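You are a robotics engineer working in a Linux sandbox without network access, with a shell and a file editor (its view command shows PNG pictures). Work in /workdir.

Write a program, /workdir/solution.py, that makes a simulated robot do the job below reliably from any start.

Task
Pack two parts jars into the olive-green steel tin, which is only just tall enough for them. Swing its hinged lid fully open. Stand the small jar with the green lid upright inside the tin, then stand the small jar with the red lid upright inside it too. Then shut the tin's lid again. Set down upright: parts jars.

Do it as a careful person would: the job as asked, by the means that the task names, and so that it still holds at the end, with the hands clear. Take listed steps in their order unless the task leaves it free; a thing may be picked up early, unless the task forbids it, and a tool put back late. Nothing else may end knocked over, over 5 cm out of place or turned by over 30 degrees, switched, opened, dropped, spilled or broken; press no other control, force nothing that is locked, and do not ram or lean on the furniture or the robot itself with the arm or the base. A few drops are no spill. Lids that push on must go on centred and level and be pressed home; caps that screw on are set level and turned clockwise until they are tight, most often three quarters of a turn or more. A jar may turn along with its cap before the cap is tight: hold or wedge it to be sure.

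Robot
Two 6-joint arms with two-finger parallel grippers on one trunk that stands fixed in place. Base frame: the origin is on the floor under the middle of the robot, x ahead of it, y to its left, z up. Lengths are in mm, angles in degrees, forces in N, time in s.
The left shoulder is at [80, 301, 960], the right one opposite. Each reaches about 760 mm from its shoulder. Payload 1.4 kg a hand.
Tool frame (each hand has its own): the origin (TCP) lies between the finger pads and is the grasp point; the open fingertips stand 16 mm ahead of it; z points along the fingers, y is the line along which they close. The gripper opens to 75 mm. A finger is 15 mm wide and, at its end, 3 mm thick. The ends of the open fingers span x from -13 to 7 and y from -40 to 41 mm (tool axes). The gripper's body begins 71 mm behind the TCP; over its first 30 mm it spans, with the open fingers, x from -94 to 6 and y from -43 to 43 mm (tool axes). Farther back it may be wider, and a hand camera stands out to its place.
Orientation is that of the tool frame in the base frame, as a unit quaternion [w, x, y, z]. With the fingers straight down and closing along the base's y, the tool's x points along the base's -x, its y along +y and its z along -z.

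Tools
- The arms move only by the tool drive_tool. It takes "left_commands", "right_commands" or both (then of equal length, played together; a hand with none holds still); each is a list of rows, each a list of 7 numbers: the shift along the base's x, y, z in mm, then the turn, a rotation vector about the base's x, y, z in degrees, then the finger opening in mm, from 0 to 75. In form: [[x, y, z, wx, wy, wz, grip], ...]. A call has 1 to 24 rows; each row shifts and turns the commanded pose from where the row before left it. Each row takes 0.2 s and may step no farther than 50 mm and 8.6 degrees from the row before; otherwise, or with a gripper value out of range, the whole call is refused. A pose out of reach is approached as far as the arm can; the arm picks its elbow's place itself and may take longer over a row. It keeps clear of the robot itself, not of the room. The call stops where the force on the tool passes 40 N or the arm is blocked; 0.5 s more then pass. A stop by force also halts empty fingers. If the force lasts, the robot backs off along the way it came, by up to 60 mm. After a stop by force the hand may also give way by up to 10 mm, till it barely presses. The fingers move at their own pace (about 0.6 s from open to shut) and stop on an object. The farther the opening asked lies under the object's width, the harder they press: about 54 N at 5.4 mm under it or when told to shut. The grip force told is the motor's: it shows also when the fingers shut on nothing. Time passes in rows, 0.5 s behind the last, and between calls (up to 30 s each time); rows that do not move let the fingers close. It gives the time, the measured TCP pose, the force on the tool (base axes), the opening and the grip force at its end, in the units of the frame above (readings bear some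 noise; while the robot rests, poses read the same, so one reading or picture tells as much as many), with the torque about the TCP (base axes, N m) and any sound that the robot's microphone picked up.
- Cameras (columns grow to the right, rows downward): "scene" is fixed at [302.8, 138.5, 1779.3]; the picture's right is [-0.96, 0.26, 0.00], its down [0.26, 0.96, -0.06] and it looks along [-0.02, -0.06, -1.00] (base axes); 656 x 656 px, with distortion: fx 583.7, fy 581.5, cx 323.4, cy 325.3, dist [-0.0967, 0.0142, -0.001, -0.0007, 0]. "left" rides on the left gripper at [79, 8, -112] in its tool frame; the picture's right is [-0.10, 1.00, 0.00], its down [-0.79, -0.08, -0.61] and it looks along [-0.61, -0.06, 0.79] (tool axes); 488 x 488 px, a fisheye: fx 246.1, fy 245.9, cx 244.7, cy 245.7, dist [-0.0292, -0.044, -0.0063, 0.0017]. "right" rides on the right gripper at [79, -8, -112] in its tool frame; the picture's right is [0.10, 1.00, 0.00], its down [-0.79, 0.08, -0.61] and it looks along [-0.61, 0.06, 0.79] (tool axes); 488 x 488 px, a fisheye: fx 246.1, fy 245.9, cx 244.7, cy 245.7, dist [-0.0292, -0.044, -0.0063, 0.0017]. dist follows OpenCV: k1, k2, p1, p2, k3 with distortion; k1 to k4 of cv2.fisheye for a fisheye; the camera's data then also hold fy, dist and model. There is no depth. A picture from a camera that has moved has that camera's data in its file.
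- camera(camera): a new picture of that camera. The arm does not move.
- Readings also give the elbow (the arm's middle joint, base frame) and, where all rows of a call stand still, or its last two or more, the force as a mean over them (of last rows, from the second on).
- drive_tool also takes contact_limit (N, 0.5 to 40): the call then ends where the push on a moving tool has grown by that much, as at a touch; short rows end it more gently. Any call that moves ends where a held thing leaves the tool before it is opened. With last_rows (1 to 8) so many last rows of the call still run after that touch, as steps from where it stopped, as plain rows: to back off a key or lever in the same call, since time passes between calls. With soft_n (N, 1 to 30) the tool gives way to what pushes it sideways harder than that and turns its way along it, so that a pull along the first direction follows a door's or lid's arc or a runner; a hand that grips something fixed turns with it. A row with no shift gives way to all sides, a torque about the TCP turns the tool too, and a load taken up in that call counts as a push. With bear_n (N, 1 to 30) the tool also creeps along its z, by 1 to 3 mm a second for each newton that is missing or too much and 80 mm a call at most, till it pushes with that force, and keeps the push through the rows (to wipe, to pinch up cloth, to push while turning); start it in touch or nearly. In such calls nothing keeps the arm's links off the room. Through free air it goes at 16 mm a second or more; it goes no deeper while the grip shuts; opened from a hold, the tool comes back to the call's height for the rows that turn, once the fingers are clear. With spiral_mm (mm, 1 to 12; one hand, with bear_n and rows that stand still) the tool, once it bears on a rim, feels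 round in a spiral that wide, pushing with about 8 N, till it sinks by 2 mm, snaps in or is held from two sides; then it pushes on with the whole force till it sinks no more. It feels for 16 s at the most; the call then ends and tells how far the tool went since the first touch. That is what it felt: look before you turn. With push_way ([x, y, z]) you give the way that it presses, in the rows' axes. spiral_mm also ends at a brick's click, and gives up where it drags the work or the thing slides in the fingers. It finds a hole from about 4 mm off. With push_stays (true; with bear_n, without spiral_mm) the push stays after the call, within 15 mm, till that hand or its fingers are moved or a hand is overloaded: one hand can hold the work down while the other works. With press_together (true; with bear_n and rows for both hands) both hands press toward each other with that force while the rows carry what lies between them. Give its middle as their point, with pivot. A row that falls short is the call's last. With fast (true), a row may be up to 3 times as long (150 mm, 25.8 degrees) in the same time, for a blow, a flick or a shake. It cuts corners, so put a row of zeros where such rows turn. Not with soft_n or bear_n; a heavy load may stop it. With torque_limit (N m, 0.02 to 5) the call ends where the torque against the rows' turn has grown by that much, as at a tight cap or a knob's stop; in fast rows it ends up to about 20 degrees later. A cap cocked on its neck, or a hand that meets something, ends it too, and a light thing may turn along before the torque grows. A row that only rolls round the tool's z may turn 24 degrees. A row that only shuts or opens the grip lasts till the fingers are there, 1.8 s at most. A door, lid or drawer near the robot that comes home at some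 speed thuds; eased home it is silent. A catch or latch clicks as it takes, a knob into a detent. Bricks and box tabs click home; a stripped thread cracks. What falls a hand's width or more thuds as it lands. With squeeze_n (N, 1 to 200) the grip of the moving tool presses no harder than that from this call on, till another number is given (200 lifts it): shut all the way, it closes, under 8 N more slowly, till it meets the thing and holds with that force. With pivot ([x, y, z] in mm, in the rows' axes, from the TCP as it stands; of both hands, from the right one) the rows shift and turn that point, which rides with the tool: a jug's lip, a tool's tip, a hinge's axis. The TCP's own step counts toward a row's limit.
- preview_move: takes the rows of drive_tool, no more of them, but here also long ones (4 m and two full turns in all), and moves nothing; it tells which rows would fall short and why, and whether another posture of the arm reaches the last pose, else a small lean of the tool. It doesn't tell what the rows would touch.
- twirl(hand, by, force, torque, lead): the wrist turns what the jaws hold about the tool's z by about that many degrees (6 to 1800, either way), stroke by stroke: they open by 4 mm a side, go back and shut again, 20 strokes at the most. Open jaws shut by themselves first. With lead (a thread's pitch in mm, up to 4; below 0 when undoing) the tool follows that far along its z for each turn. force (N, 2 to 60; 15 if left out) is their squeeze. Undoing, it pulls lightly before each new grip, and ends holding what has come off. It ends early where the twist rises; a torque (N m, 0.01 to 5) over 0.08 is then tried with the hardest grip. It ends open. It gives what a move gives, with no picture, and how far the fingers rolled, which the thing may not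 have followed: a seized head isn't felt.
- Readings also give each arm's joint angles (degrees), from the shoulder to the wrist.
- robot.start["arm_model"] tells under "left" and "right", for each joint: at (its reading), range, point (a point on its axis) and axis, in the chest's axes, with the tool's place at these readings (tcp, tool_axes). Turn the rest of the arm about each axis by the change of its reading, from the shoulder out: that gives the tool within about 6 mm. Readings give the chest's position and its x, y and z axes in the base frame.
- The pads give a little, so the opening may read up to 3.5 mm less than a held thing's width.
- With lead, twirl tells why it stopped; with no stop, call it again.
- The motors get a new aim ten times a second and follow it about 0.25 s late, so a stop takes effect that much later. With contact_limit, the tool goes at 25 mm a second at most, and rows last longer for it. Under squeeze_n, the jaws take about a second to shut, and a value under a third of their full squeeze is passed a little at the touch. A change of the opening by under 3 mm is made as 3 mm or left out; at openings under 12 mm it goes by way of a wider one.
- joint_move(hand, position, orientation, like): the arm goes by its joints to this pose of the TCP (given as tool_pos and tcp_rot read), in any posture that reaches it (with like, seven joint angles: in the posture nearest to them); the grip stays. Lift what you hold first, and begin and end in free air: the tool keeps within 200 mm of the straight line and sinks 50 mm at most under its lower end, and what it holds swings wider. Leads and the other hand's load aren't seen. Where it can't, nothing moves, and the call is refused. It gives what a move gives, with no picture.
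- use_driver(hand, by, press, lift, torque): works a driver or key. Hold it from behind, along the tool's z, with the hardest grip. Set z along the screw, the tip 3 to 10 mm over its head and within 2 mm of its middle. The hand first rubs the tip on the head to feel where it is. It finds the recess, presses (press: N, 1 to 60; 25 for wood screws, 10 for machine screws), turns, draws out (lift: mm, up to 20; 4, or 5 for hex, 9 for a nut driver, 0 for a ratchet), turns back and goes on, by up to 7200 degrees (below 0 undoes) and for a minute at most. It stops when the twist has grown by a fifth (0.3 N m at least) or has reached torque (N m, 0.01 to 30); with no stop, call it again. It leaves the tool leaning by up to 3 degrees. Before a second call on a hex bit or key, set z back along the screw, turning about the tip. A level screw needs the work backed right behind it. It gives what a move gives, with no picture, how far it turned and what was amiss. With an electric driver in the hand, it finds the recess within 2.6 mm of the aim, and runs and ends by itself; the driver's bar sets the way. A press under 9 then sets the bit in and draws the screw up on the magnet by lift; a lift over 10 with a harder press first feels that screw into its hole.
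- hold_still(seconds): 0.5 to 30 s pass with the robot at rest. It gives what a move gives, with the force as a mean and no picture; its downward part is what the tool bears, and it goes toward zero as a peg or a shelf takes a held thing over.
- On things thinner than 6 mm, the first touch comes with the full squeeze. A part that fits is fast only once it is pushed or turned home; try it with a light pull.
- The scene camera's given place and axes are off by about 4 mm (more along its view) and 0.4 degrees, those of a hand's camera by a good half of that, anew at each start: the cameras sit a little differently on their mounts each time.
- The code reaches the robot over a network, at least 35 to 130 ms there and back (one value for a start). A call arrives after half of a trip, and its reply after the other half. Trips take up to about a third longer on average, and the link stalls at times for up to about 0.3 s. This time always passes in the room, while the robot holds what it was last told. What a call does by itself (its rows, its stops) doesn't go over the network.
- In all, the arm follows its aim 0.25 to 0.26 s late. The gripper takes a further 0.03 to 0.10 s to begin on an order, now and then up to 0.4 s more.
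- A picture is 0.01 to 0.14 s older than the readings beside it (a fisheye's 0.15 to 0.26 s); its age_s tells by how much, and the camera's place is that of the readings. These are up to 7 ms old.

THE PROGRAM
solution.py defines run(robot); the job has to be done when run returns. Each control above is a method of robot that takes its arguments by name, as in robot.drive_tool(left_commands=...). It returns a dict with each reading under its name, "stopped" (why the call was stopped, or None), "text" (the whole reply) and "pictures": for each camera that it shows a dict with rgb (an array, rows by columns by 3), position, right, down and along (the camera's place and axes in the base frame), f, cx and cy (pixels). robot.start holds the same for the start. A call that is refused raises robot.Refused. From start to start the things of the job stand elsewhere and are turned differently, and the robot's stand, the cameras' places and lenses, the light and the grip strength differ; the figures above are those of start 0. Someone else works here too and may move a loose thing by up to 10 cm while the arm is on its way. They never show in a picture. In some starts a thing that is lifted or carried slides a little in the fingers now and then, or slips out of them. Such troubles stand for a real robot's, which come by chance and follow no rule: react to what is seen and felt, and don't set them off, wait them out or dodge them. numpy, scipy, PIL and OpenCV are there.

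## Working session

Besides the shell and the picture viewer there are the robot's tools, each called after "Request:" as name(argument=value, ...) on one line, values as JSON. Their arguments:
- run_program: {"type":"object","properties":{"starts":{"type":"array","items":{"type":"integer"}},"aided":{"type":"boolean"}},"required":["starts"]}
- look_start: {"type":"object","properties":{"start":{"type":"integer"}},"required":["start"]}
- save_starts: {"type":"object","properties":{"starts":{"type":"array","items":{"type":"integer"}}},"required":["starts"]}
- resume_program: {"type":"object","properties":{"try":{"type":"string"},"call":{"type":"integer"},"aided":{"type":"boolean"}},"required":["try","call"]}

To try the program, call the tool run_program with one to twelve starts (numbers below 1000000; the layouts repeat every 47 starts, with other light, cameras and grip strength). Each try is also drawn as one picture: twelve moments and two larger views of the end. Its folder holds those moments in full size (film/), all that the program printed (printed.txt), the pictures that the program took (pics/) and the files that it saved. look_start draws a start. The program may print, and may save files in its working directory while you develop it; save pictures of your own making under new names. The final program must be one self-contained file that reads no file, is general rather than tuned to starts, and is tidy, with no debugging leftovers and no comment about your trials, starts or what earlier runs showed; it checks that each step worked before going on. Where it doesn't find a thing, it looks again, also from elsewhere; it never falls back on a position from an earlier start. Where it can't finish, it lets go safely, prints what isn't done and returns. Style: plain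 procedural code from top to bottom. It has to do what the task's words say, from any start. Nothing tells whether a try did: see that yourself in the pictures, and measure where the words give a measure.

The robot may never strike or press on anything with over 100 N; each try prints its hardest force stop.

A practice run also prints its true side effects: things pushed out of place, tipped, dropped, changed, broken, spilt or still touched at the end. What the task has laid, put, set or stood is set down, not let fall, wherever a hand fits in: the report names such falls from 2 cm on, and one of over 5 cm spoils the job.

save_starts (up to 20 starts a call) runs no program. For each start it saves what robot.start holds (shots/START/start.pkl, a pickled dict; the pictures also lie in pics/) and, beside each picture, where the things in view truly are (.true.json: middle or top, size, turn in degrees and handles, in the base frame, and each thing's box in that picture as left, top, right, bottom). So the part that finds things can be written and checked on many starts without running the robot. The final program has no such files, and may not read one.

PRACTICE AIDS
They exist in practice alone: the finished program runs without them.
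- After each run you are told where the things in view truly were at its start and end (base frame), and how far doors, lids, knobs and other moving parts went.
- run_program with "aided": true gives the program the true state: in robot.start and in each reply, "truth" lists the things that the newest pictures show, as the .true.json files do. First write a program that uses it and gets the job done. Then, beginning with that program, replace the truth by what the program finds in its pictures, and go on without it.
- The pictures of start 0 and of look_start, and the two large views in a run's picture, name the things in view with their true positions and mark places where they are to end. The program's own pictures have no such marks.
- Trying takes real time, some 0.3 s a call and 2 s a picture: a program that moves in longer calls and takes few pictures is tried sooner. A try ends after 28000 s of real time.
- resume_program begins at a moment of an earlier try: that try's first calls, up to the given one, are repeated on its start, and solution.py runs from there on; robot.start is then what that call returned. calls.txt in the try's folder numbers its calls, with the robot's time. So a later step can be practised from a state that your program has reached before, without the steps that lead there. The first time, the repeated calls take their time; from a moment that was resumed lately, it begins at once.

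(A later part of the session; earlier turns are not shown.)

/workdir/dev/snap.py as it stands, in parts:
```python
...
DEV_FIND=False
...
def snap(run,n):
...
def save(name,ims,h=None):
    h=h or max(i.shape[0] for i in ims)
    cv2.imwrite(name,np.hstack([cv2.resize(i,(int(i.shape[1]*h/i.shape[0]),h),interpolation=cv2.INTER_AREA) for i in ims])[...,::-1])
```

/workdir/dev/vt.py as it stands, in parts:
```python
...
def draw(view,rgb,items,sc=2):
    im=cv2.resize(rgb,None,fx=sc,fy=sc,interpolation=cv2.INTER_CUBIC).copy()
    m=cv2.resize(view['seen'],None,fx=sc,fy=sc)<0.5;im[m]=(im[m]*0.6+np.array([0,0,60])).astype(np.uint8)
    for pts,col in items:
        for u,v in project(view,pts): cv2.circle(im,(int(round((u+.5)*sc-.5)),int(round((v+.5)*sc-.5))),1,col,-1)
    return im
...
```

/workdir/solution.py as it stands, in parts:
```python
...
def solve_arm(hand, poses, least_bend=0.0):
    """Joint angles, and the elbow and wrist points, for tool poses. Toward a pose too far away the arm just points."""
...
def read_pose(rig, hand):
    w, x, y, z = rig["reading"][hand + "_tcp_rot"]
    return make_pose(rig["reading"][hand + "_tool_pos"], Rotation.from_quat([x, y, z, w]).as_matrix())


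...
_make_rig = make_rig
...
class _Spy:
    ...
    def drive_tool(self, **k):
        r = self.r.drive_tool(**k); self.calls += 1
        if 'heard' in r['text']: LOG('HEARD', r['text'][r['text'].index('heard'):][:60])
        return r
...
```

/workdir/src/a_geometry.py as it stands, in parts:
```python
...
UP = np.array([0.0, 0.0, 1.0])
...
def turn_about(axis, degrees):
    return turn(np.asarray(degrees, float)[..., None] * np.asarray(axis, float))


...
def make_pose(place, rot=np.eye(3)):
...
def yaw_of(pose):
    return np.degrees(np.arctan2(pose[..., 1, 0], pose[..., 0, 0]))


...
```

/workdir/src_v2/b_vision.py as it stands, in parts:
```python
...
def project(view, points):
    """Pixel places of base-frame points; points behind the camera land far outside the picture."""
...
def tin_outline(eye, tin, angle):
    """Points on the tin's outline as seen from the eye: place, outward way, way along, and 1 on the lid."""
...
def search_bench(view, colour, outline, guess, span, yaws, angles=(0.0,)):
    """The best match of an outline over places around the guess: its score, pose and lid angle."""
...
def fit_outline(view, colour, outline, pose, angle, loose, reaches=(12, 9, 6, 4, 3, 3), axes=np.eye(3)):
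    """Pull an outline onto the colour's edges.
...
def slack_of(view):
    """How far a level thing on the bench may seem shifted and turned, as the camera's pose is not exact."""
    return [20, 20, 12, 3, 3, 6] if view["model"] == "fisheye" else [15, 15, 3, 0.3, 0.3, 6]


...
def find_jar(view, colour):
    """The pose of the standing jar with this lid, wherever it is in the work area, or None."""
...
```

View /workdir/runs/021_start165489/film.png

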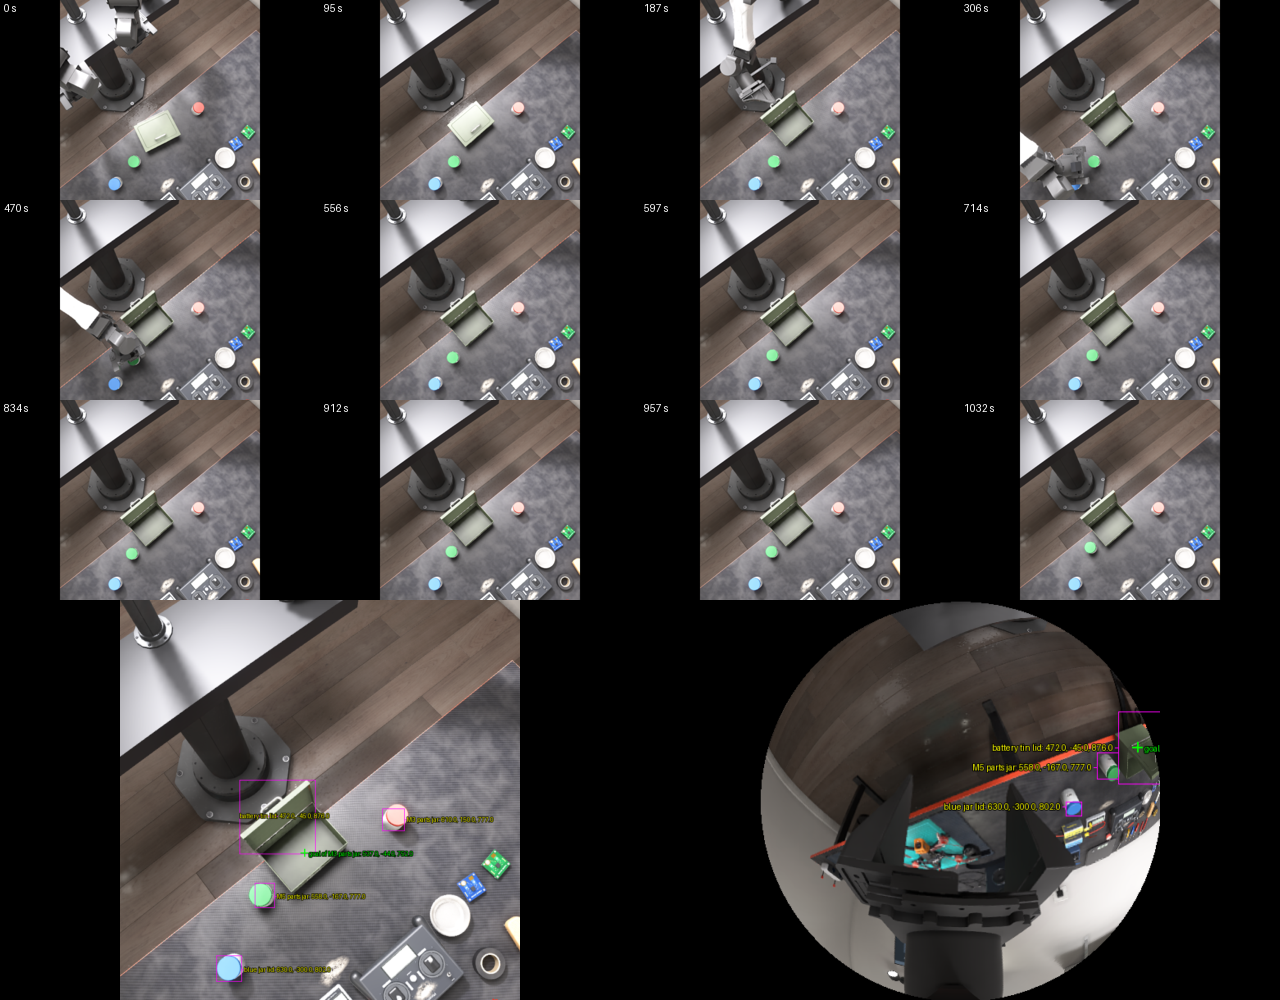

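```bash
cd /workdir; python3 - <<'E'
import pickle,numpy as np
exec(open('solution.py').read())
for n in (1,2,3,4,5,6,7,8,10,11,12,13,19,20,22,23,24,25):
    d=pickle.load(open(f'runs/021_start165489/snap{n:03d}.pkl','rb'))
    r=d['r'];rig={'reading':r}
    j=solve_arm('right',read_pose(rig,'right'))[0]
    print(n,d['cam'],r['right_tool_pos'],j+d['err']['right'],r['right_joint angles'],r['right_force'])
E
grep -n STOPPED runs/0*/log.txt | cut -c1-250 | tail -20
```

```text
1 scene [259.1, -439.5, 1019.8] [-34.9  -5.5  99.8  75.4  -0.1   0. ] [-34.9, -5.5, 0.0, 99.8, 75.4, 90.1, 0.0] [2.5, -1.9, 2.7]
2 scene [164.7, -523.4, 1016.8] [-65.   -4.6  99.7  74.9   0.1   0. ] [-65.0, -4.6, 0.0, 99.7, 74.9, 89.9, 0.0] [0.2, -1.8, -0.2]
3 left [164.6, -523.3, 1016.8] [-65.   -4.6  99.7  74.9   0.1   0. ] [-65.0, -4.6, 0.0, 99.7, 74.9, 89.9, 0.0] [1.0, -0.7, -0.3]
4 right [577.6, -81.7, 890.0] [ 21.6  46.9  62.8  40.9  16.5 -55.2] [21.6, 46.9, 0.0, 62.8, 40.8, 73.6, -55.2] [-4.1, -2.1, -0.4]
5 right [593.2, -51.8, 874.6] [ 23.9  51.6  60.5  37.6  14.8 -53.1] [24.4, 51.2, 0.0, 59.9, 35.8, 75.7, -54.7] [-6.0, -4.0, 0.4]
6 right [542.9, -47.3, 889.7] [ 28.3  44.3  67.8  44.6  10.5 -64.2] [28.7, 44.1, 0.0, 66.9, 43.0, 80.0, -65.8] [5.2, 3.4, -0.5]
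7 scene [256.9, -447.9, 1012.4] [-36.8  -7.4 104.2  72.8   0.7  -2. ] [-36.3, -7.7, 0.0, 103.5, 71.1, 89.9, -3.5] [2.4, -0.7, 1.4]
8 scene [156.9, -532.9, 1011.0] [-67.3  -5.9 103.2  72.6   0.7  -2.3] [-66.8, -6.2, 0.0, 102.5, 70.9, 89.9, -4.0] [0.0, 2.2, -1.8]
10 right [540.2, -50.4, 895.7] [ 31.6  44.8  66.3  46.6  -0.8 -62. ] [32.0, 44.4, 0.0, 65.8, 44.6, 91.3, -63.6] [-2.0, -1.6, 1.0]
11 right [542.6, -38.5, 865.4] [ 32.5  47.7  68.3  41.5  -1.7 -61.2] [33.3, 47.4, 0.0, 67.7, 39.1, 92.7, -62.4] [-4.7, -4.3, 0.1]
12 scene [260.2, -448.1, 1012.1] [-36.4  -7.3 104.2  72.7   0.2  -1.4] [-35.6, -7.6, 0.0, 103.5, 70.4, 90.7, -2.6] [2.9, -0.1, 1.4]
13 scene [156.1, -535.3, 1010.3] [-67.8  -5.8 103.3  72.7   0.7  -2.8] [-67.0, -6.1, 0.0, 102.6, 70.3, 90.3, -3.8] [-0.5, 0.9, -1.1]
19 scene [260.6, -448.2, 1010.9] [-36.6  -6.8 104.   72.9   0.5  -1.3] [-35.7, -7.1, 0.0, 103.3, 70.6, 90.4, -2.5] [-1.1, -0.4, -2.0]
20 scene [157.2, -535.1, 1011.7] [-67.5  -5.9 103.1  72.8   0.5  -2.4] [-66.6, -6.2, 0.0, 102.4, 70.4, 90.4, -3.5] [-0.2, 3.2, -2.3]
22 right [571.3, -181.0, 855.1] [ 14.6  41.9  80.4  29.8 -11.8  21.7] [15.5, 41.7, 0.0, 79.6, 27.7, 102.8, 20.6] [-3.8, -1.8, 0.7]
23 right [585.4, -182.7, 817.8] [ 14.1  49.1  75.7  28.8 -11.7  21.4] [14.9, 48.9, 0.0, 75.1, 26.5, 102.7, 20.2] [-5.0, -0.4, 1.5]
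24 scene [257.5, -450.8, 1013.8] [-37.3  -5.8 102.4  74.8   0.5  -2.2] [-36.4, -6.1, 0.0, 101.8, 72.3, 90.5, -3.4] [2.4, -0.9, 1.5]
25 scene [156.0, -534.4, 1012.5] [-67.7  -4.4 101.4  74.7   0.7  -2.7] [-66.8, -4.7, 0.0, 100.8, 72.4, 90.3, -3.9] [0.9, 1.7, -1.0]
runs/010_start13/log.txt:15:  28.0 STOPPED None ght hand out of reach, approached as far as the arm can: row 13 (row 13: the arm would meet the other arm; short by 14.0 mm and 1.0 degrees) right joints allow a turn about the tool's z of: [80.0, 0.0] 
runs/010_start13/log.txt:30:  58.6 STOPPED None ght hand out of reach, approached as far as the arm can: row 13 (row 13: the arm would meet the other arm; short by 17.0 mm and 1.0 degrees) right joints allow a turn about the tool's z of: [80.0, 0.0] 
runs/010_start13/log.txt:45:  89.2 STOPPED None ght hand out of reach, approached as far as the arm can: row 13 (row 13: the arm would meet the other arm; short by 16.0 mm and 1.0 degrees) right joints allow a turn about the tool's z of: [80.0, 0.0] 
runs/010_start13/log.txt:60: 119.3 STOPPED None ght hand out of reach, approached as far as the arm can: row 13 (row 13: the arm would meet the other arm; short by 14.0 mm and 1.0 degrees) right joints allow a turn about the tool's z of: [80.0, 0.0] 
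runs/010_start13/log.txt:75: 149.7 STOPPED None ght hand out of reach, approached as far as the arm can: row 13 (row 13: the arm would meet the other arm; short by 16.0 mm and 1.0 degrees) right joints allow a turn about the tool's z of: [80.0, 0.0] 
runs/010_start13/log.txt:90: 179.8 STOPPED None ght hand out of reach, approached as far as the arm can: row 12 (row 12: the arm would meet the other arm; short by 19.0 mm and 1.0 degrees) right joints allow a turn about the tool's z of: [80.0, 0.0] 
runs/010_start13/log.txt:105: 210.1 STOPPED None ght hand out of reach, approached as far as the arm can: row 13 (row 13: the arm would meet the other arm; short by 13.0 mm and 1.0 degrees) right joints allow a turn about the tool's z of: [80.0, 0.0]
runs/010_start13/log.txt:120: 240.6 STOPPED None ght hand out of reach, approached as far as the arm can: row 13 (row 13: the arm would meet the other arm; short by 18.0 mm and 1.0 degrees) right joints allow a turn about the tool's z of: [80.0, 0.0]
runs/010_start13/log.txt:135: 270.4 STOPPED None ght hand out of reach, approached as far as the arm can: row 12 (row 12: the arm would meet the other arm; short by 15.0 mm and 1.0 degrees) right joints allow a turn about the tool's z of: [80.0, 0.0]
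runs/010_start13/log.txt:150: 300.2 STOPPED None ght hand out of reach, approached as far as the arm can: row 12 (row 12: the arm would meet the other arm; short by 16.0 mm and 1.0 degrees) right joints allow a turn about the tool's z of: [80.0, 0.0]
runs/010_start13/log.txt:165: 330.2 STOPPED None ght hand out of reach, approached as far as the arm can: row 12 (row 12: the arm would meet the other arm; short by 14.0 mm and 1.0 degrees) right joints allow a turn about the tool's z of: [80.0, 0.0]
runs/010_start13/log.txt:180: 360.6 STOPPED None ght hand out of reach, approached as far as the arm can: row 12 (row 12: the arm would meet the other arm; short by 19.0 mm and 1.0 degrees) right joints allow a turn about the tool's z of: [80.0, 0.0]
runs/010_start13/log.txt:195: 391.1 STOPPED None ght hand out of reach, approached as far as the arm can: row 13 (row 13: the arm would meet the other arm; short by 13.0 mm and 1.0 degrees) right joints allow a turn about the tool's z of: [80.0, 0.0]
runs/010_start13/log.txt:210: 421.2 STOPPED None ght hand out of reach, approached as far as the arm can: row 13 (row 13: the arm would meet the other arm; short by 16.0 mm and 1.0 degrees) right joints allow a turn about the tool's z of: [80.0, 0.0]
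runs/010_start17/log.txt:65: 131.1 STOPPED None ht hand out of reach, approached as far as the arm can: row 22 (row 22: the arm would meet the other arm; short by 14.0 mm and 0.0 degrees) right joints allow a turn about the tool's z of: [120.0, 0.0] 
runs/010_start17/log.txt:67: 132.0 STOPPED None ight hand out of reach, approached as far as the arm can: row 1 (row 1: the arm would meet the other arm; short by 35.0 mm and 2.0 degrees) right joints allow a turn about the tool's z of: [120.0, 0.0] 
runs/010_start17/log.txt:79: 154.1 STOPPED None oint angles: [53.8, 46.8, 0.0, 57.0, 60.2, 89.6, -1.0] right_elbow: [185.3, -128.9, 1141.2] left joints allow a turn about the tool's z of: [0.0, -110.0] the right forearm leant on something, up to 6 N 
runs/011_start70/log.txt:76: 113.1 STOPPED None out of reach, approached as far as the arm can: row 11 (row 11: the arm would meet the robot's body; short by 9.0 mm and 2.0 degrees) right joints all
runs/011_start70/log.txt:82: 119.8 STOPPED None out of reach, approached as far as the arm can: row 11 (row 11: the arm would meet the robot's body; short by 5.0 mm and 1.0 degrees) right joints all
runs/021_start165489/log.txt:20:  86.1 STOPPED None out of reach, approached as far as the arm can: row 1 (row 1: the arm can't take that pose from this posture; short by 0.0 mm and 3.0 degrees) right j
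```

```bash
cd /workdir; sed -n 24,36p runs/021_start165489/calls.txt; cp solution.py /tmp/keep.py; cat > /tmp/t.py <<'E'

def run(robot):
    print(robot.start["text"])
    rig = _make_rig(robot)
    def show(tag, r):
        print(tag, r["t"], r["right_tool_pos"], r["right_tcp_rot"], r["right_width"], r["right_force"], r["stopped"], 'OOR' if 'out of reach' in r['text'] else '')
    show('start', robot.start)
    r = robot.drive_tool(right_commands=[[0,0,0,0,0,0,24]]*4); show('open', r)
    r = robot.drive_tool(right_commands=[[-5,0,12,0,0,0,24]]*5+[[0,0,0,0,0,0,24]]*3); show('up', r)
    p, q = r["right_tool_pos"], r["right_tcp_rot"]
    r = robot.joint_move(hand="right", position=p, orientation=q); show('jm same', r); print(r['text'])
    r = robot.drive_tool(right_commands=[[0,0,0,0,0,0,24]]*3); show('still', r)
    p2 = [p[0]-100, p[1]-100, p[2]+40]
    r = robot.joint_move(hand="right", position=p2, orientation=q, like=r["right_joint angles"]); show('jm', r); print(p2, r['text'])
    r = robot.drive_tool(right_commands=[[0,0,0,0,0,0,24]]*3); show('still', r)
    r = robot.drive_tool(right_commands=[[10,0,0,0,0,0,24]]*3+[[0,0,0,0,0,0,24]]*2); show('+30', r)
    r = robot.drive_tool(right_commands=[[-10,0,0,0,0,0,24]]*3+[[0,0,0,0,0,0,24]]*2); show('-30', r)
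E
cat /tmp/keep.py /tmp/t.py > solution.py
```

```text
24 80.4 s drive_tool
25 81.1 s drive_tool
26 82.1 s drive_tool
27 82.8 s drive_tool
28 83.8 s drive_tool
29 84.8 s drive_tool
30 86.1 s drive_tool
31 88.3 s drive_tool
32 89.0 s drive_tool
33 89.1 s camera
34 94.6 s drive_tool
35 95.4 s drive_tool
36 95.4 s camera
```

Request:
resume_program(try="021_start165489", call=29)

```text
start 165489: the program ran to its end; ended at 96 s after 8 calls; force stops 0; side effects: none; picture: runs/022_start165489/film.png
truly, at the start (base frame, mm): battery tin lid middle [580.0, -44.0, 814.0], turned to -0.0 degrees (shut 0.0, open 100.0); M5 parts jar middle [610.0, -190.0, 777.0], turned -90.0 degrees; M3 parts jar middle [610.0, 150.0, 777.0], turned -90.0 degrees; green jar lid middle [610.0, -190.0, 802.0], turned -90.0 degrees; steel battery tin middle [574.0, -43.0, 781.0], turned 77.0 degrees; red jar lid middle [610.0, 150.0, 802.0], turned -90.0 degrees; blue jar lid middle [630.0, -300.0, 802.0], turned -90.0 degrees; M2 parts jar middle [630.0, -300.0, 777.0], turned -90.0 degrees
truly, at the end (base frame, mm): battery tin lid middle [539.0, -44.0, 814.0], turned to -0.0 degrees (shut 0.0, open 100.0); M5 parts jar middle [610.0, -190.0, 777.0], turned -90.0 degrees; steel battery tin top [533.0, -44.0, 752.0], turned 92.0 degrees; M3 parts jar middle [610.0, 150.0, 777.0], turned -90.0 degrees; steel battery tin middle [533.0, -44.0, 781.0], turned 92.0 degrees; green jar lid middle [610.0, -190.0, 802.0], turned -90.0 degrees; blue jar lid middle [630.0, -300.0, 802.0], turned -90.0 degrees; M2 parts jar middle [630.0, -300.0, 777.0], turned -90.0 degrees; red jar lid middle [610.0, 150.0, 802.0], turned -90.0 degrees; battery checker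 middle [815.0, -200.0, 766.0], turned 0.0 degrees
truly, parts that move: battery tin lid turns from 0 (shut) to 100 (open) degrees: -0 at the start, -0 to 0.8 on the way, -0 at the end; radio pitch stick turns from -25 (shut) to 25 (open) degrees: -0 at the start, -0 to -0 on the way, -0 at the end; radio roll gimbal turns from -25 (shut) to 25 (open) degrees: 0 at the start, 0 to 0 on the way, 0 at the end; radio power button slides from 0 (shut) to 2 (open) mm: -0 at the start, -0 to -0 on the way, -0 at the end; radio throttle stick turns from -25 (shut) to 25 (open) degrees: -25 at the start, -25 to -25 on the way, -25 at the end; radio yaw gimbal turns from -25 (shut) to 25 (open) degrees: 0 at the start, 0 to 0 on the way, 0 at the end; radio arm switch turns from -20 (shut) to 20 (open) degrees: -20 at the start, -20 to -20 on the way, -20 at the end
: 22.0
right_joint angles: [29.2, 53.8, 0.0, 58.5, 41.3, 79.9, -65.4]
right_elbow: [262.9, -186.1, 1116.0]
right joints allow a turn about the tool's z of: [190.0, -50.0]
chest position: [-0.0, -0.0, 960.0]
chest axes: [[1.0, 0.0, 0.0], [0.0, 1.0, 0.0], [0.0, 0.0, 1.0]]
start 84.8 [566.7, -28.3, 851.1] [-0.242, 0.727, -0.643, -0.011] 5.7 [7.5, 3.1, 1.9] None 
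open 86.1 [567.0, -28.8, 851.4] [-0.243, 0.727, -0.643, -0.01] 23.5 [1.8, 1.0, 0.4] None OOR
up 88.3 [534.3, -29.5, 895.9] [-0.242, 0.727, -0.642, -0.011] 23.5 [5.1, 2.4, 0.3] None 
jm same 89.0 [534.3, -29.8, 895.3] [-0.241, 0.728, -0.642, -0.012] 23.5 [1.3, -0.3, 0.5] None 
t: 89.0
left_tool_pos: [259.8, 441.9, 1017.4]
left_tcp_rot: [0.084, -0.3, 0.95, 0.027]
left_force: [1.0, -0.7, -0.4]
left_moment: [0.0, -0.03, -0.03]
left_width: 75.0
left_gripper_force: 0.1
left_joint angles: [-35.4, -5.0, 0.0, 100.0, 75.0, 90.0, -0.2]
left_elbow: [57.1, 297.9, 1222.8]
right_tool_pos: [534.3, -29.8, 895.3]
right_tcp_rot: [-0.241, 0.728, -0.642, -0.012]
right_force: [1.3, -0.3, 0.5]
right_moment: [0.0, 0.01, 0.03]
right_width: 23.5
right_gripper_force: 0.1
right_joint angles: [30.9, 44.0, 0.0, 65.8, 43.7, 80.5, -64.0]
right_elbow: [235.1, -195.0, 1150.0]
chest position: [-0.0, -0.0, 960.0]
chest axes: [[1.0, 0.0, 0.0], [0.0, 1.0, 0.0], [0.0, 0.0, 1.0]]
still 90.2 [534.4, -30.0, 895.5] [-0.241, 0.727, -0.643, -0.012] 23.5 [0.1, 0.2, 0.5] None 
jm 91.4 [433.2, -129.6, 932.8] [-0.234, 0.727, -0.646, -0.012] 23.5 [4.4, 2.9, 1.7] None 
[434.29999999999995, -129.5, 935.9] t: 91.4
left_tool_pos: [259.9, 441.8, 1017.4]
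left_tcp_rot: [0.084, -0.3, 0.95, 0.027]
left_force: [-0.3, -0.4, -0.5]
left_moment: [0.0, -0.02, 0.0]
left_width: 75.0
left_gripper_force: 0.0
left_joint angles: [-35.3, -5.0, 0.0, 100.0, 75.0, 90.0, -0.2]
left_elbow: [57.1, 297.9, 1222.8]
right_tool_pos: [433.2, -129.6, 932.8]
right_tcp_rot: [-0.234, 0.727, -0.646, -0.012]
right_force: [4.4, 2.9, 1.7]
right_moment: [-0.05, 0.0, -0.02]
right_width: 23.5
right_gripper_force: 0.1
right_joint angles: [25.5, 12.4, 0.0, 104.2, 38.8, 78.5, -68.7]
right_elbow: [129.1, -266.9, 1218.0]
chest position: [-0.0, -0.0, 960.0]
chest axes: [[1.0, -0.0001, 0.0], [0.0001, 1.0, 0.0], [0.0, 0.0, 1.0]]
still 92.5 [433.2, -129.6, 932.7] [-0.234, 0.727, -0.646, -0.012] 23.5 [3.7, 1.8, 0.2] None 
+30 94.1 [462.5, -129.2, 937.7] [-0.244, 0.726, -0.643, -0.008] 23.5 [-4.2, -1.1, -0.8] None 
-30 95.6 [433.7, -129.6, 934.1] [-0.237, 0.729, -0.642, -0.015] 23.5 [3.9, 1.0, 0.1] None
```

```bash
cd /workdir; cp /tmp/keep.py solution.py
grep -v travel runs/021_start170329/log.txt | head -70 | cut -c1-220; cat dev/sh.py dev/snap.py
```

```text
   8.8 SNAP 1 scene call 3
  17.3 SNAP 2 scene call 6
  23.8 SNAP 3 left call 9
  23.8 survey () ([551.4 75.3] -52.91 20.51) {green:[641.8 -73.9 808. ] red:[406. 164.3 808. ] blue:[ 733.6 -137.5 808. ]}
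  33.7 SNAP 4 left call 13
  33.7 locate_tin 0.45 0.96 [ 2.8 -2. -2.8] [ 2.1 -3.3 -1.3] 18.46
  42.0 SNAP 5 scene call 17
  50.4 SNAP 6 scene call 20
  57.7 SNAP 7 left call 24
  69.2 SNAP 8 right call 29
  69.2 survey () ([552.6 76.3] -52.73 14.55) {red:[404.8 164.6 808. ] green:[642.3 -90.8 808. ]}
  78.7 SNAP 9 left call 33
  78.7 locate_tin 0.42 1.00 [-1.8 -5.4 -6.4] [ 2.8 1.1 -0.5] 17.66
  84.3 SNAP 10 scene call 36
  92.8 SNAP 11 scene call 39
  99.4 SNAP 12 left call 42
 110.1 SNAP 13 right call 46
 110.1 survey () ([551.4 75.3] -52.86 20.22) {red:[405.4 164.3 808. ] green:[642.9 -90.5 808. ]}
 119.8 SNAP 14 left call 50
 119.8 locate_tin 0.44 1.00 [-0.9 -2.5 1.1] [ 2.2 1.7 -0.9] 17.95
 126.0 SNAP 15 scene call 53
 134.1 SNAP 16 scene call 56
 140.7 SNAP 17 left call 59
 152.2 SNAP 18 right call 64
 152.2 survey () ([552.9 76.5] -52.81 12.86) {red:[405.8 164.9 808. ] green:[642.4 -90.6 808. ]}
 156.6 SNAP 19 scene call 66
 165.0 SNAP 20 scene call 69
 173.9 SNAP 21 left call 72
 184.4 SNAP 22 right call 76
 184.4 survey () ([554.6 77.8] -52.74 15.77) {red:[405.3 164.5 808. ] green:[642.1 -91. 808. ]}
 188.8 SNAP 23 scene call 78
 197.3 SNAP 24 scene call 81
 203.9 SNAP 25 left call 84
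 214.3 SNAP 26 right call 88
 214.3 survey () ([554.6 77.9] -52.75 15.70) {red:[405.5 164.4 808. ] green:[643.1 -90.4 808. ]}
 218.6 SNAP 27 scene call 90
 226.9 SNAP 28 scene call 93
 236.6 SNAP 29 left call 97
 247.1 SNAP 30 right call 101
 247.1 survey () ([554.6 77.8] -52.82 15.55) {red:[405. 164.8 808. ] green:[643.2 -90.5 808. ]}
 251.3 SNAP 31 scene call 103
 259.4 SNAP 32 scene call 106
 266.7 SNAP 33 left call 110
 277.9 SNAP 34 right call 115
 277.9 survey () ([553.2 76.9] -52.94 10.69) {red:[405.6 164.6 808. ] green:[882.7 6.1 808. ]}
 282.4 SNAP 35 scene call 117
 290.9 SNAP 36 scene call 120
 298.2 SNAP 37 left call 124
 309.6 SNAP 38 right call 129
 309.6 survey () ([551.4 75.3] -52.75 20.07) {red:[406. 164.5 808. ] green:[642.5 -90.9 808. ]}
 319.2 SNAP 39 left call 133
 319.2 locate_tin 0.36 1.00 [-1.5 -3.4 -5.1] [ 0.8 -4. 2.7] 21.63
 324.8 SNAP 40 scene call 136
 332.7 SNAP 41 scene call 139
 342.5 SNAP 42 left call 143
 353.7 SNAP 43 right call 148
 353.7 survey () ([551.4 75.3] -52.75 20.57) {red:[405.5 164.5 808. ] green:[641. -91.4 808. ]}
 363.6 SNAP 44 left call 152
 363.6 locate_tin 0.61 0.93 [ 4.6 -1. 4.3] [ 2.5 -2.3 0.6] 16.51
 369.4 SNAP 45 scene call 155
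 377.4 SNAP 46 scene call 158
 384.0 SNAP 47 left call 161
 394.6 SNAP 48 right call 165
 394.6 survey () ([553. 76.7] -52.90 11.23) {red:[405.6 164.4 808. ] green:[643.7 -90.5 808. ]}
 398.9 SNAP 49 scene call 167
 407.2 SNAP 50 scene call 170
 413.7 SNAP 51 left call 173
 424.4 SNAP 52 right call 177
 424.4 survey () ([554.8 77.8] -52.78 15.60) {red:[405.3 164.7 808. ] green:[642.5 -90.3 808. ]}
 428.6 SNAP 53 scene call 179
# sh.py RUN SIZE n n n ... : raw snaps side by side
import sys,pickle,cv2,numpy as np
run=sys.argv[1];sz=int(sys.argv[2]);ims=[]
for n in sys.argv[3:]:
    d=pickle.load(open(f'/workdir/runs/{run}/snap{int(n):03d}.pkl','rb'));i=cv2.resize(np.asarray(d['pic']['rgb']),(sz,sz),interpolation=cv2.INTER_AREA if sz<488 else cv2.INTER_CUBIC)
    cv2.putText(i,f"{n} {d['cam']}",(2,14),0,0.5,(255,255,0),1);ims.append(i)
c=min(len(ims),max(1,1500//sz))
while len(ims)%c: ims.append(ims[0]*0)
cv2.imwrite('/workdir/pics/a.png',np.vstack([np.hstack(ims[i:i+c]) for i in range(0,len(ims),c)])[...,::-1])
exec(open('/workdir/dev/vt.py').read())
def LOG(*a): pass
DEV_FIND=False
for _n in ('c_planning','d_motion'): exec(open(f'/workdir/src/{_n}.py').read())
def snap(run,n):
    d=pickle.load(open(f'/workdir/runs/{run}/snap{n:03d}.pkl','rb'))
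    for h in HANDS: JOINT_ERROR[h]=d['err'][h]
    class R:
        Refused=KeyError
        def drive_tool(self,**k): return d["r"]
        def camera(self,camera): return {'pictures':{camera:d['pic']}}
    rig={"robot":R(),"reading":d["r"],"opening":{h:0 for h in HANDS},"trim":{},"aim":{}}
    return look(rig,d['cam']),d,rig
def things(d):
    t=d['truth'];t=t.get('things',t) if isinstance(t,dict) else t
    return t
def save(name,ims,h=None):
    h=h or max(i.shape[0] for i in ims)
    cv2.imwrite(name,np.hstack([cv2.resize(i,(int(i.shape[1]*h/i.shape[0]),h),interpolation=cv2.INTER_AREA) for i in ims])[...,::-1])
```

```bash
cd /workdir; python3 dev/sh.py 021_start170329 490 1 2 3 4 8 34; cat dev/vt.py; grep -v travel runs/021_start170329/log.txt | sed -n 71,130p | cut -c1-220
```

```text
import sys,pickle,json,glob,time
DEV_FIND=True
LOG=lambda *a:None
exec(open('/workdir/src/a_geometry.py').read());exec(open('/workdir/src/b_vision.py').read())
np.set_printoptions(precision=1,suppress=True,linewidth=170)
def rpose(r,h):
    w,x,y,z=r[h+'_tcp_rot'];return make_pose(r[h+'_tool_pos'],Rotation.from_quat([x,y,z,w]).as_matrix())
def arms_of(r): return {h:(rpose(r,h),r[h+'_width']) for h in HANDS}
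def true_tin(things):
    L=[t for t in things if t['name']=='battery tin lid'][0]
    B=[t for t in things if t['name']=='steel battery tin' and 'centre' in t]
    ax=-unit(np.array(L['axis']));yaw=np.degrees(np.arctan2(ax[1],ax[0]))
    R=turn_about(UP,yaw);c=np.array(L['pivot'])-R@HINGE
    if B: c=(c+np.array(B[0]['centre']))/2
    c[2]=750
    return make_pose(c,R),L['now']
def draw(view,rgb,items,sc=2):
    im=cv2.resize(rgb,None,fx=sc,fy=sc,interpolation=cv2.INTER_CUBIC).copy()
    m=cv2.resize(view['seen'],None,fx=sc,fy=sc)<0.5;im[m]=(im[m]*0.6+np.array([0,0,60])).astype(np.uint8)
    for pts,col in items:
        for u,v in project(view,pts): cv2.circle(im,(int(round((u+.5)*sc-.5)),int(round((v+.5)*sc-.5))),1,col,-1)
    return im
def barpts(tin,a): return apply(lid_frame(tin,a),[BAR+[x,0,0] for x in (-22,-11,0,11,22)])
def shot(s):
    th={}
    for c in ['left','right','scene']:
        for t in json.load(open(f'/workdir/shots/{s}/pics/000_{c}.true.json'))['things']: th[t['name']+('_top' if 'top' in t else '')]=t
    return pickle.load(open(f'/workdir/shots/{s}/start.pkl','rb')),th

def view_of(pic,r):
    v=make_view(pic)
    for h,(p,o) in arms_of(r).items(): v=masked(v,*body_balls(h,p,o))
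    return v
 436.9 SNAP 54 scene call 182
 443.4 SNAP 55 left call 185
 454.1 SNAP 56 right call 189
 454.1 survey () ([554.7 77.9] -52.81 15.05) {red:[405.4 164.6 808. ] green:[643. -90.9 808. ]}
 458.3 SNAP 57 scene call 191
 466.7 SNAP 58 scene call 194
 473.2 SNAP 59 left call 197
 484.6 SNAP 60 right call 202
 484.6 survey () ([552.3 76.1] -52.78 15.60) {red:[405.1 164.8 808. ] green:[641.6 -91.2 808. ]}
 494.6 SNAP 61 left call 206
 494.6 locate_tin 0.42 0.99 [-1.9 -3.3 -8.7] [ 3.2 -0.4 -1.6] 14.58
 500.1 SNAP 62 scene call 209
 508.4 SNAP 63 scene call 212
 514.9 SNAP 64 left call 215
 525.4 SNAP 65 right call 219
 525.4 survey () ([551.4 75.3] -52.94 19.88) {red:[405. 165. 808.] green:[643.3 -90.1 808. ]}
 536.0 SNAP 66 left call 223
 536.0 locate_tin 0.84 0.89 [ 0.8 -4.1 10.2] [ 3.4 -3.8 1.4] 3.57
 536.0 calibrate left [ 0.5 -0.2 0.2 0.8 -3.3 -1. ]
 541.1 SNAP 67 left call 228
 541.1 locate_tin 0.91 0.86 [-1.3 -0.5 2.3] [-0.8 0.2 -0. ] 1.24
 549.1 pinch True 5.90 [2. 0.4 1.5]
 559.2 SNAP 68 left call 237
 559.2 locate_tin 0.92 0.68 [ 4.3 4.1 -2.8] [ 0.1 1.1 -0.2] 81.06
 566.2 led True 5.70 [ 0.1 -2.4 1.1]
 570.5 SNAP 69 left call 243
 570.5 locate_tin 0.96 0.78 [ 0.6 1.6 -0.3] [ 0.3 0.1 -0. ] 99.81
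 575.4 SNAP 70 scene call 245
 581.0 SNAP 71 scene call 248
 587.6 SNAP 72 left call 251
 598.1 SNAP 73 right call 255
 598.1 survey () ([559.9 84.7] -51.61 100.60) {red:[390.4 148.2 808. ] green:[642.6 -90.7 808. ]}
 602.5 NOTE transfer green right 1.05 in_tin 45.00
 608.9 SNAP 74 right call 259
 608.9 locate_jar green 1.00 1.00 [-0.3 6.6 0.8] [ 0.3 -0.6 -0. ]
 612.0 SNAP 75 right call 262
 612.0 locate_jar green 1.00 1.00 [ 0. -2.8 -0.1] [ 0.4 -0.7 -0. ]
 621.4 grip True 44.50 18.00 [-0.4 -0. -0.4]
 627.0 SNAP 76 right call 272
 627.0 locate_jar green 0.96 1.00 [-1.2 -2.3 0.7] [ 1.1 0.3 -0. ]
 627.0 locate_tin 1.00 0.65 [-2.2 -1.5 4.9] [ 1.1 -0.3 -1.4] 98.94
 627.0 calibrate right [ 0.1 0.4 0. -0.1 0.2 -1.3]
 627.0 release 0.70
 641.1 lowered True 44.50 [-0.3 0.5 -1.9] (-2.50 -1.80 2.20)
 646.8 SNAP 77 right call 288
 646.8 locate_jar green 1.00 1.00 [ 1.1 -0.2 1. ] [-0.4 -0.6 -0. ]
 653.4 SNAP 78 scene call 291
 659.2 SNAP 79 scene call 294
 665.7 SNAP 80 left call 297
 665.7 survey () ([560.3 83.8] -51.72 100.19) {green:[561.6 41.7 808. ] red:[389.7 148.9 808. ]}
 670.2 NOTE transfer red left 0.12 in_tin 20.00
 677.9 SNAP 81 left call 302
 677.9 locate_jar red 1.00 1.00 [-0.2 1.2 -1.7] [0.2 0.5 0. ]
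 681.6 SNAP 82 left call 306
 681.6 locate_jar red 1.00 1.00 [ 0.7 -0.1 0.5] [0.2 0.2 0. ]
 691.6 grip True 43.90 19.20 [ 0.9 0.2 -0.1]
 698.4 SNAP 83 left call 317
 698.4 locate_jar red 0.98 1.00 [-0.8 -1.3 0.1] [-0.1 1.2 -0. ]
 698.4 locate_tin 0.99 0.58 [-12.3 -15.7 2.5] [ 0.3 0.4 -0.6] 99.30
 698.4 calibrate left [ 1.1 0.1 0.2 0.2 -3.2 -0.7]
```

View /workdir/pics/a.png

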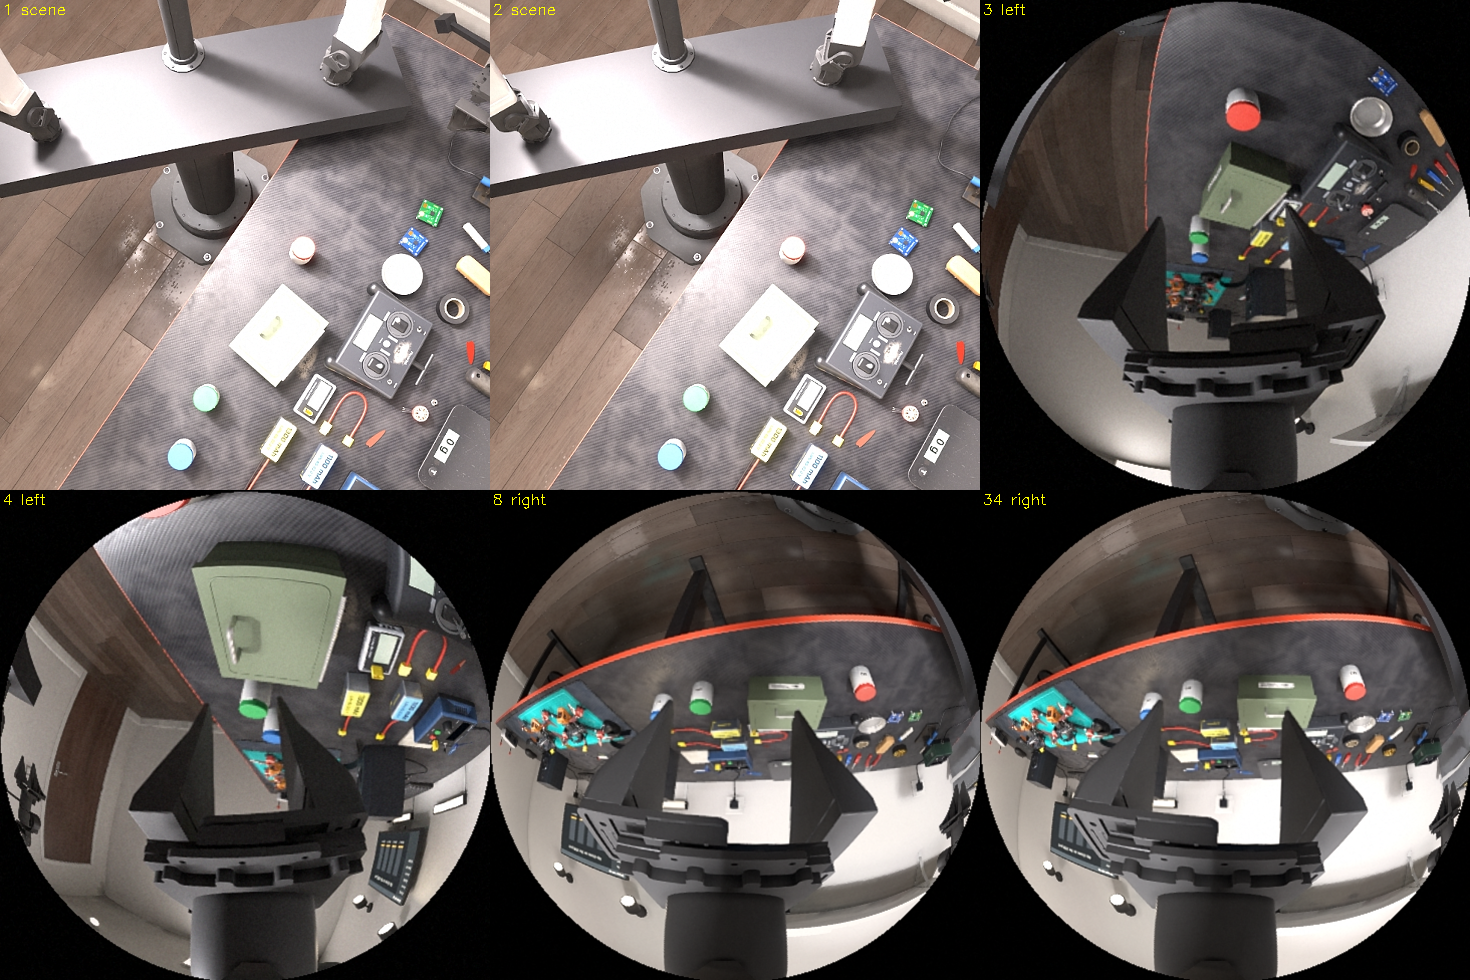

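```bash
cd /workdir; cat > dev/t30.py <<'E'
exec(open('/workdir/dev/snap.py').read())
v,d,rig=snap('021_start170329',1)
rgb=np.asarray(d['pic']['rgb'])
tin=make_pose([556,79,750],turn_about(UP,-52.8))
for a in (0,20):
    t=search_bench(v,"olive",tin_outline,tin,9,(-6,-3,0,3,6),(a,))[1]
    t,f,m,s=fit_outline(v,"olive",tin_outline,t,a,slack_of(v)+[8 if a else 2],(6,4,3,3))
    print(a,t[:3,3],yaw_of(t),f,m,s)
    if a==0: t0=t
c=project(v,np.array([556,79,800.])).astype(int)
def crop(i): return i[c[1]*3-270:c[1]*3+270,c[0]*3-270:c[0]*3+270]
A=crop(draw(v,rgb,[(tin_outline(v['position'],t0,0)[0],(255,0,0))],3))
g=lambda x:np.dstack([np.clip(x*255,0,255).astype(np.uint8)]*3)
B=crop(draw(v,g(v['olive share']),[(tin_outline(v['position'],t0,0)[0],(255,0,0))],3))
save('pics/a.png',[A,B])
print(rgb[c[1]+10,c[0]+10],rgb[c[1]-20,c[0]+10])
for col,p in (('red',[390,148,808]),('green',[642,-90,808])):
    u=project(v,np.array(p,float)).astype(int);print(col,rgb[u[1],u[0]])
LOG=print;DEV_FIND=True
print(find_jar(v,'red'),find_jar(v,'green'))
E
python3 dev/t30.py
```

```text
0 [553.3  77.  750.7] -52.97357447905685 0.8987295923153794 0.5363636363636364 1.0
20 [551.4  75.3 750.1] -52.899701389590334 20.462292575162834 0.7777777777777778 1.0
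[255 255 254] [253 253 253]
red [253 253 254]
green [226 255 251]
find_jar red [160.  45.] 0.056229737 0.4166666666666667 1.0
find_jar red [157.5 -80. ] 0.052925367 0.38333333333333336 1.0
find_jar red [157.5  95. ] 0.00832059 0.23333333333333334 1.0
find_jar green [387.5 432.5] 0.4765586 0.7833333333333333 1.0
find_jar green [ 732.5 -142.5] 0.39730313 0.6666666666666666 1.0
find_jar green [502.5 360. ] 0.14244351 0.26666666666666666 1.0
None None
```

View /workdir/pics/a.png

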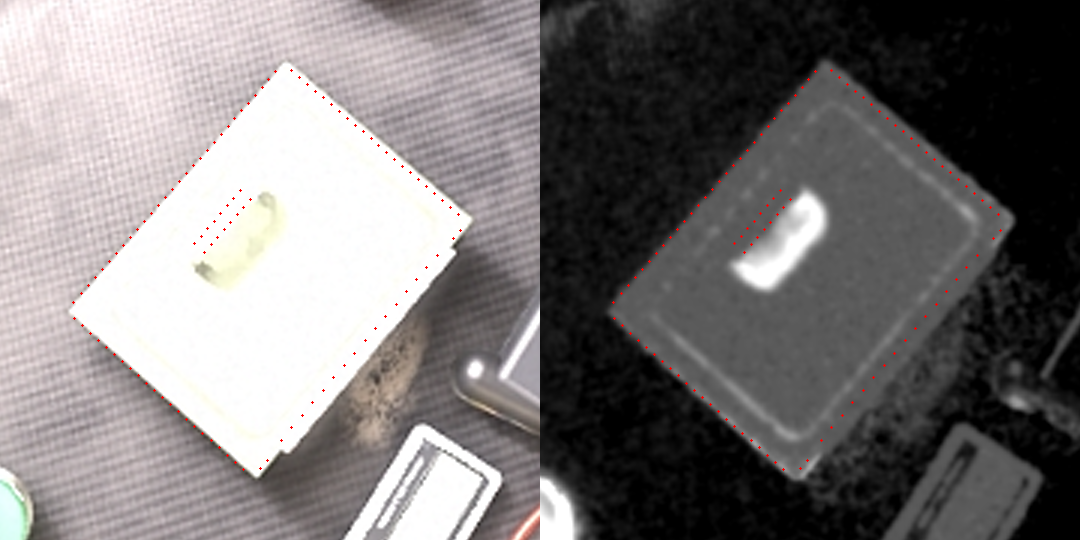

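```bash
cd /workdir; cat > dev/scan.py <<'E'
# scan logs for big first-look offsets, in-hand slides and survey jumps
import sys,re,numpy as np
for d in sys.argv[1:]:
    try: L=open(d+'/log.txt').read().split('\n')
    except: continue
    out=[];held=False;last={}
    for l in L:
        w=l.split()
        if len(w)<2: continue
        if w[1]=='grip' and w[2]=='True': held=True
        if w[1]=='lowered': held=False
        if w[1]=='locate_jar':
            v=[np.array(x.split(),float) for x in re.findall(r'\[([^\]]*)\]',l)]
            if held and (np.linalg.norm(v[0])>4.5 or np.linalg.norm(v[1])>4): out.append(f'inhand@{w[0]} {v[0]} {v[1]}')
            if not held and np.linalg.norm(v[0])>20: out.append(f'jaroff@{w[0]} {v[0]} m{w[3]}')
        if w[1]=='survey':
            for c,v in re.findall(r'(green|red|blue):\[([^\]]*)\]',l):
                p=np.array(v.split(),float)
                if c=='blue' and c in last and np.linalg.norm(p-last[c])>15: out.append(f'blue@{w[0]} {last[c]}->{p}')
                last[c]=p
    if out: print(d,*out,sep='\n   ')
E
python3 dev/scan.py runs/01[012]_* runs/021_* | head -70
```

```text
runs/010_start0
   inhand@100.3 [ 4.5  1.  -3. ] [-2.4  5.3 -0.1]
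runs/010_start12
   jaroff@74.5 [20.8  7.2 -3.2] m0.72
   jaroff@103.9 [20.4  7.  -2.8] m0.77
   inhand@113.5 [-0.6  7.3  9.6] [-0.2 -8.9  0.1]
   jaroff@125.4 [-11.1 -23.3  -2.8] m0.07
runs/010_start15
   inhand@96.7 [ 2.6  0.4 -8.1] [ 1.5  2.3 -0. ]
runs/010_start16
   inhand@180.6 [-0.9  1.8 -4.2] [-6.6  6.2 -0.1]
runs/010_start18
   inhand@89.0 [-1.5  2.4 -2.8] [-4.2  8.4  0.1]
runs/010_start2
   inhand@203.1 [ 2.9 -5.   6.8] [-2.1 -1.9  0.2]
   inhand@240.0 [-2.7  5.2  1.6] [ 1.6 -1.9 -0. ]
runs/010_start5
   inhand@137.9 [-2.  -1.1 -6.2] [0.3 0.9 0. ]
runs/010_start7
   inhand@142.7 [-1.6  3.1 -2.6] [-6.3  6.8 -0.1]
runs/011_start49
   inhand@125.4 [-3.3  3.7  0.4] [-0.8 -2.5 -0. ]
   inhand@331.5 [-1.3  3.6  3.1] [-1.4 -2.  -0. ]
   inhand@402.4 [-1.1  2.6  3.7] [-1.2 -2.1 -0. ]
   inhand@472.2 [-3.1  3.5  0.3] [-0.8 -2.1 -0. ]
runs/011_start64
   inhand@108.0 [3.1 0.3 0.5] [-0.4  5.   0.2]
runs/011_start68
   inhand@95.8 [ 5.  -1.2 -5.6] [-0.7 -0.2 -0. ]
   inhand@140.1 [-3.5 -2.4 -3.5] [-0.  -1.7  0. ]
runs/011_start71
   jaroff@48.3 [11.2 15.8 13.5] m1.00
   inhand@60.9 [-2.1  0.4 -1.4] [-2.4 -5.5  0. ]
runs/012_start28
   jaroff@49.9 [-12.8 -14.8   4.4] m0.83
runs/012_start29
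   inhand@69.6 [ 6.7 -5.8 -1.2] [ 0.7  0.4 -0. ]
runs/012_start32
   inhand@73.5 [-0.7  0.6  5.4] [ 1.3 -2.8 -0. ]
runs/021_start295464
   inhand@143.4 [-4.2  4.   1.7] [-3.1 -3.9 -0. ]
runs/021_start879445
   jaroff@60.8 [-20.9  -5.1   1.3] m0.83
   inhand@80.6 [-5.8  5.1 -1. ] [-0.6  4.6  0.2]
```

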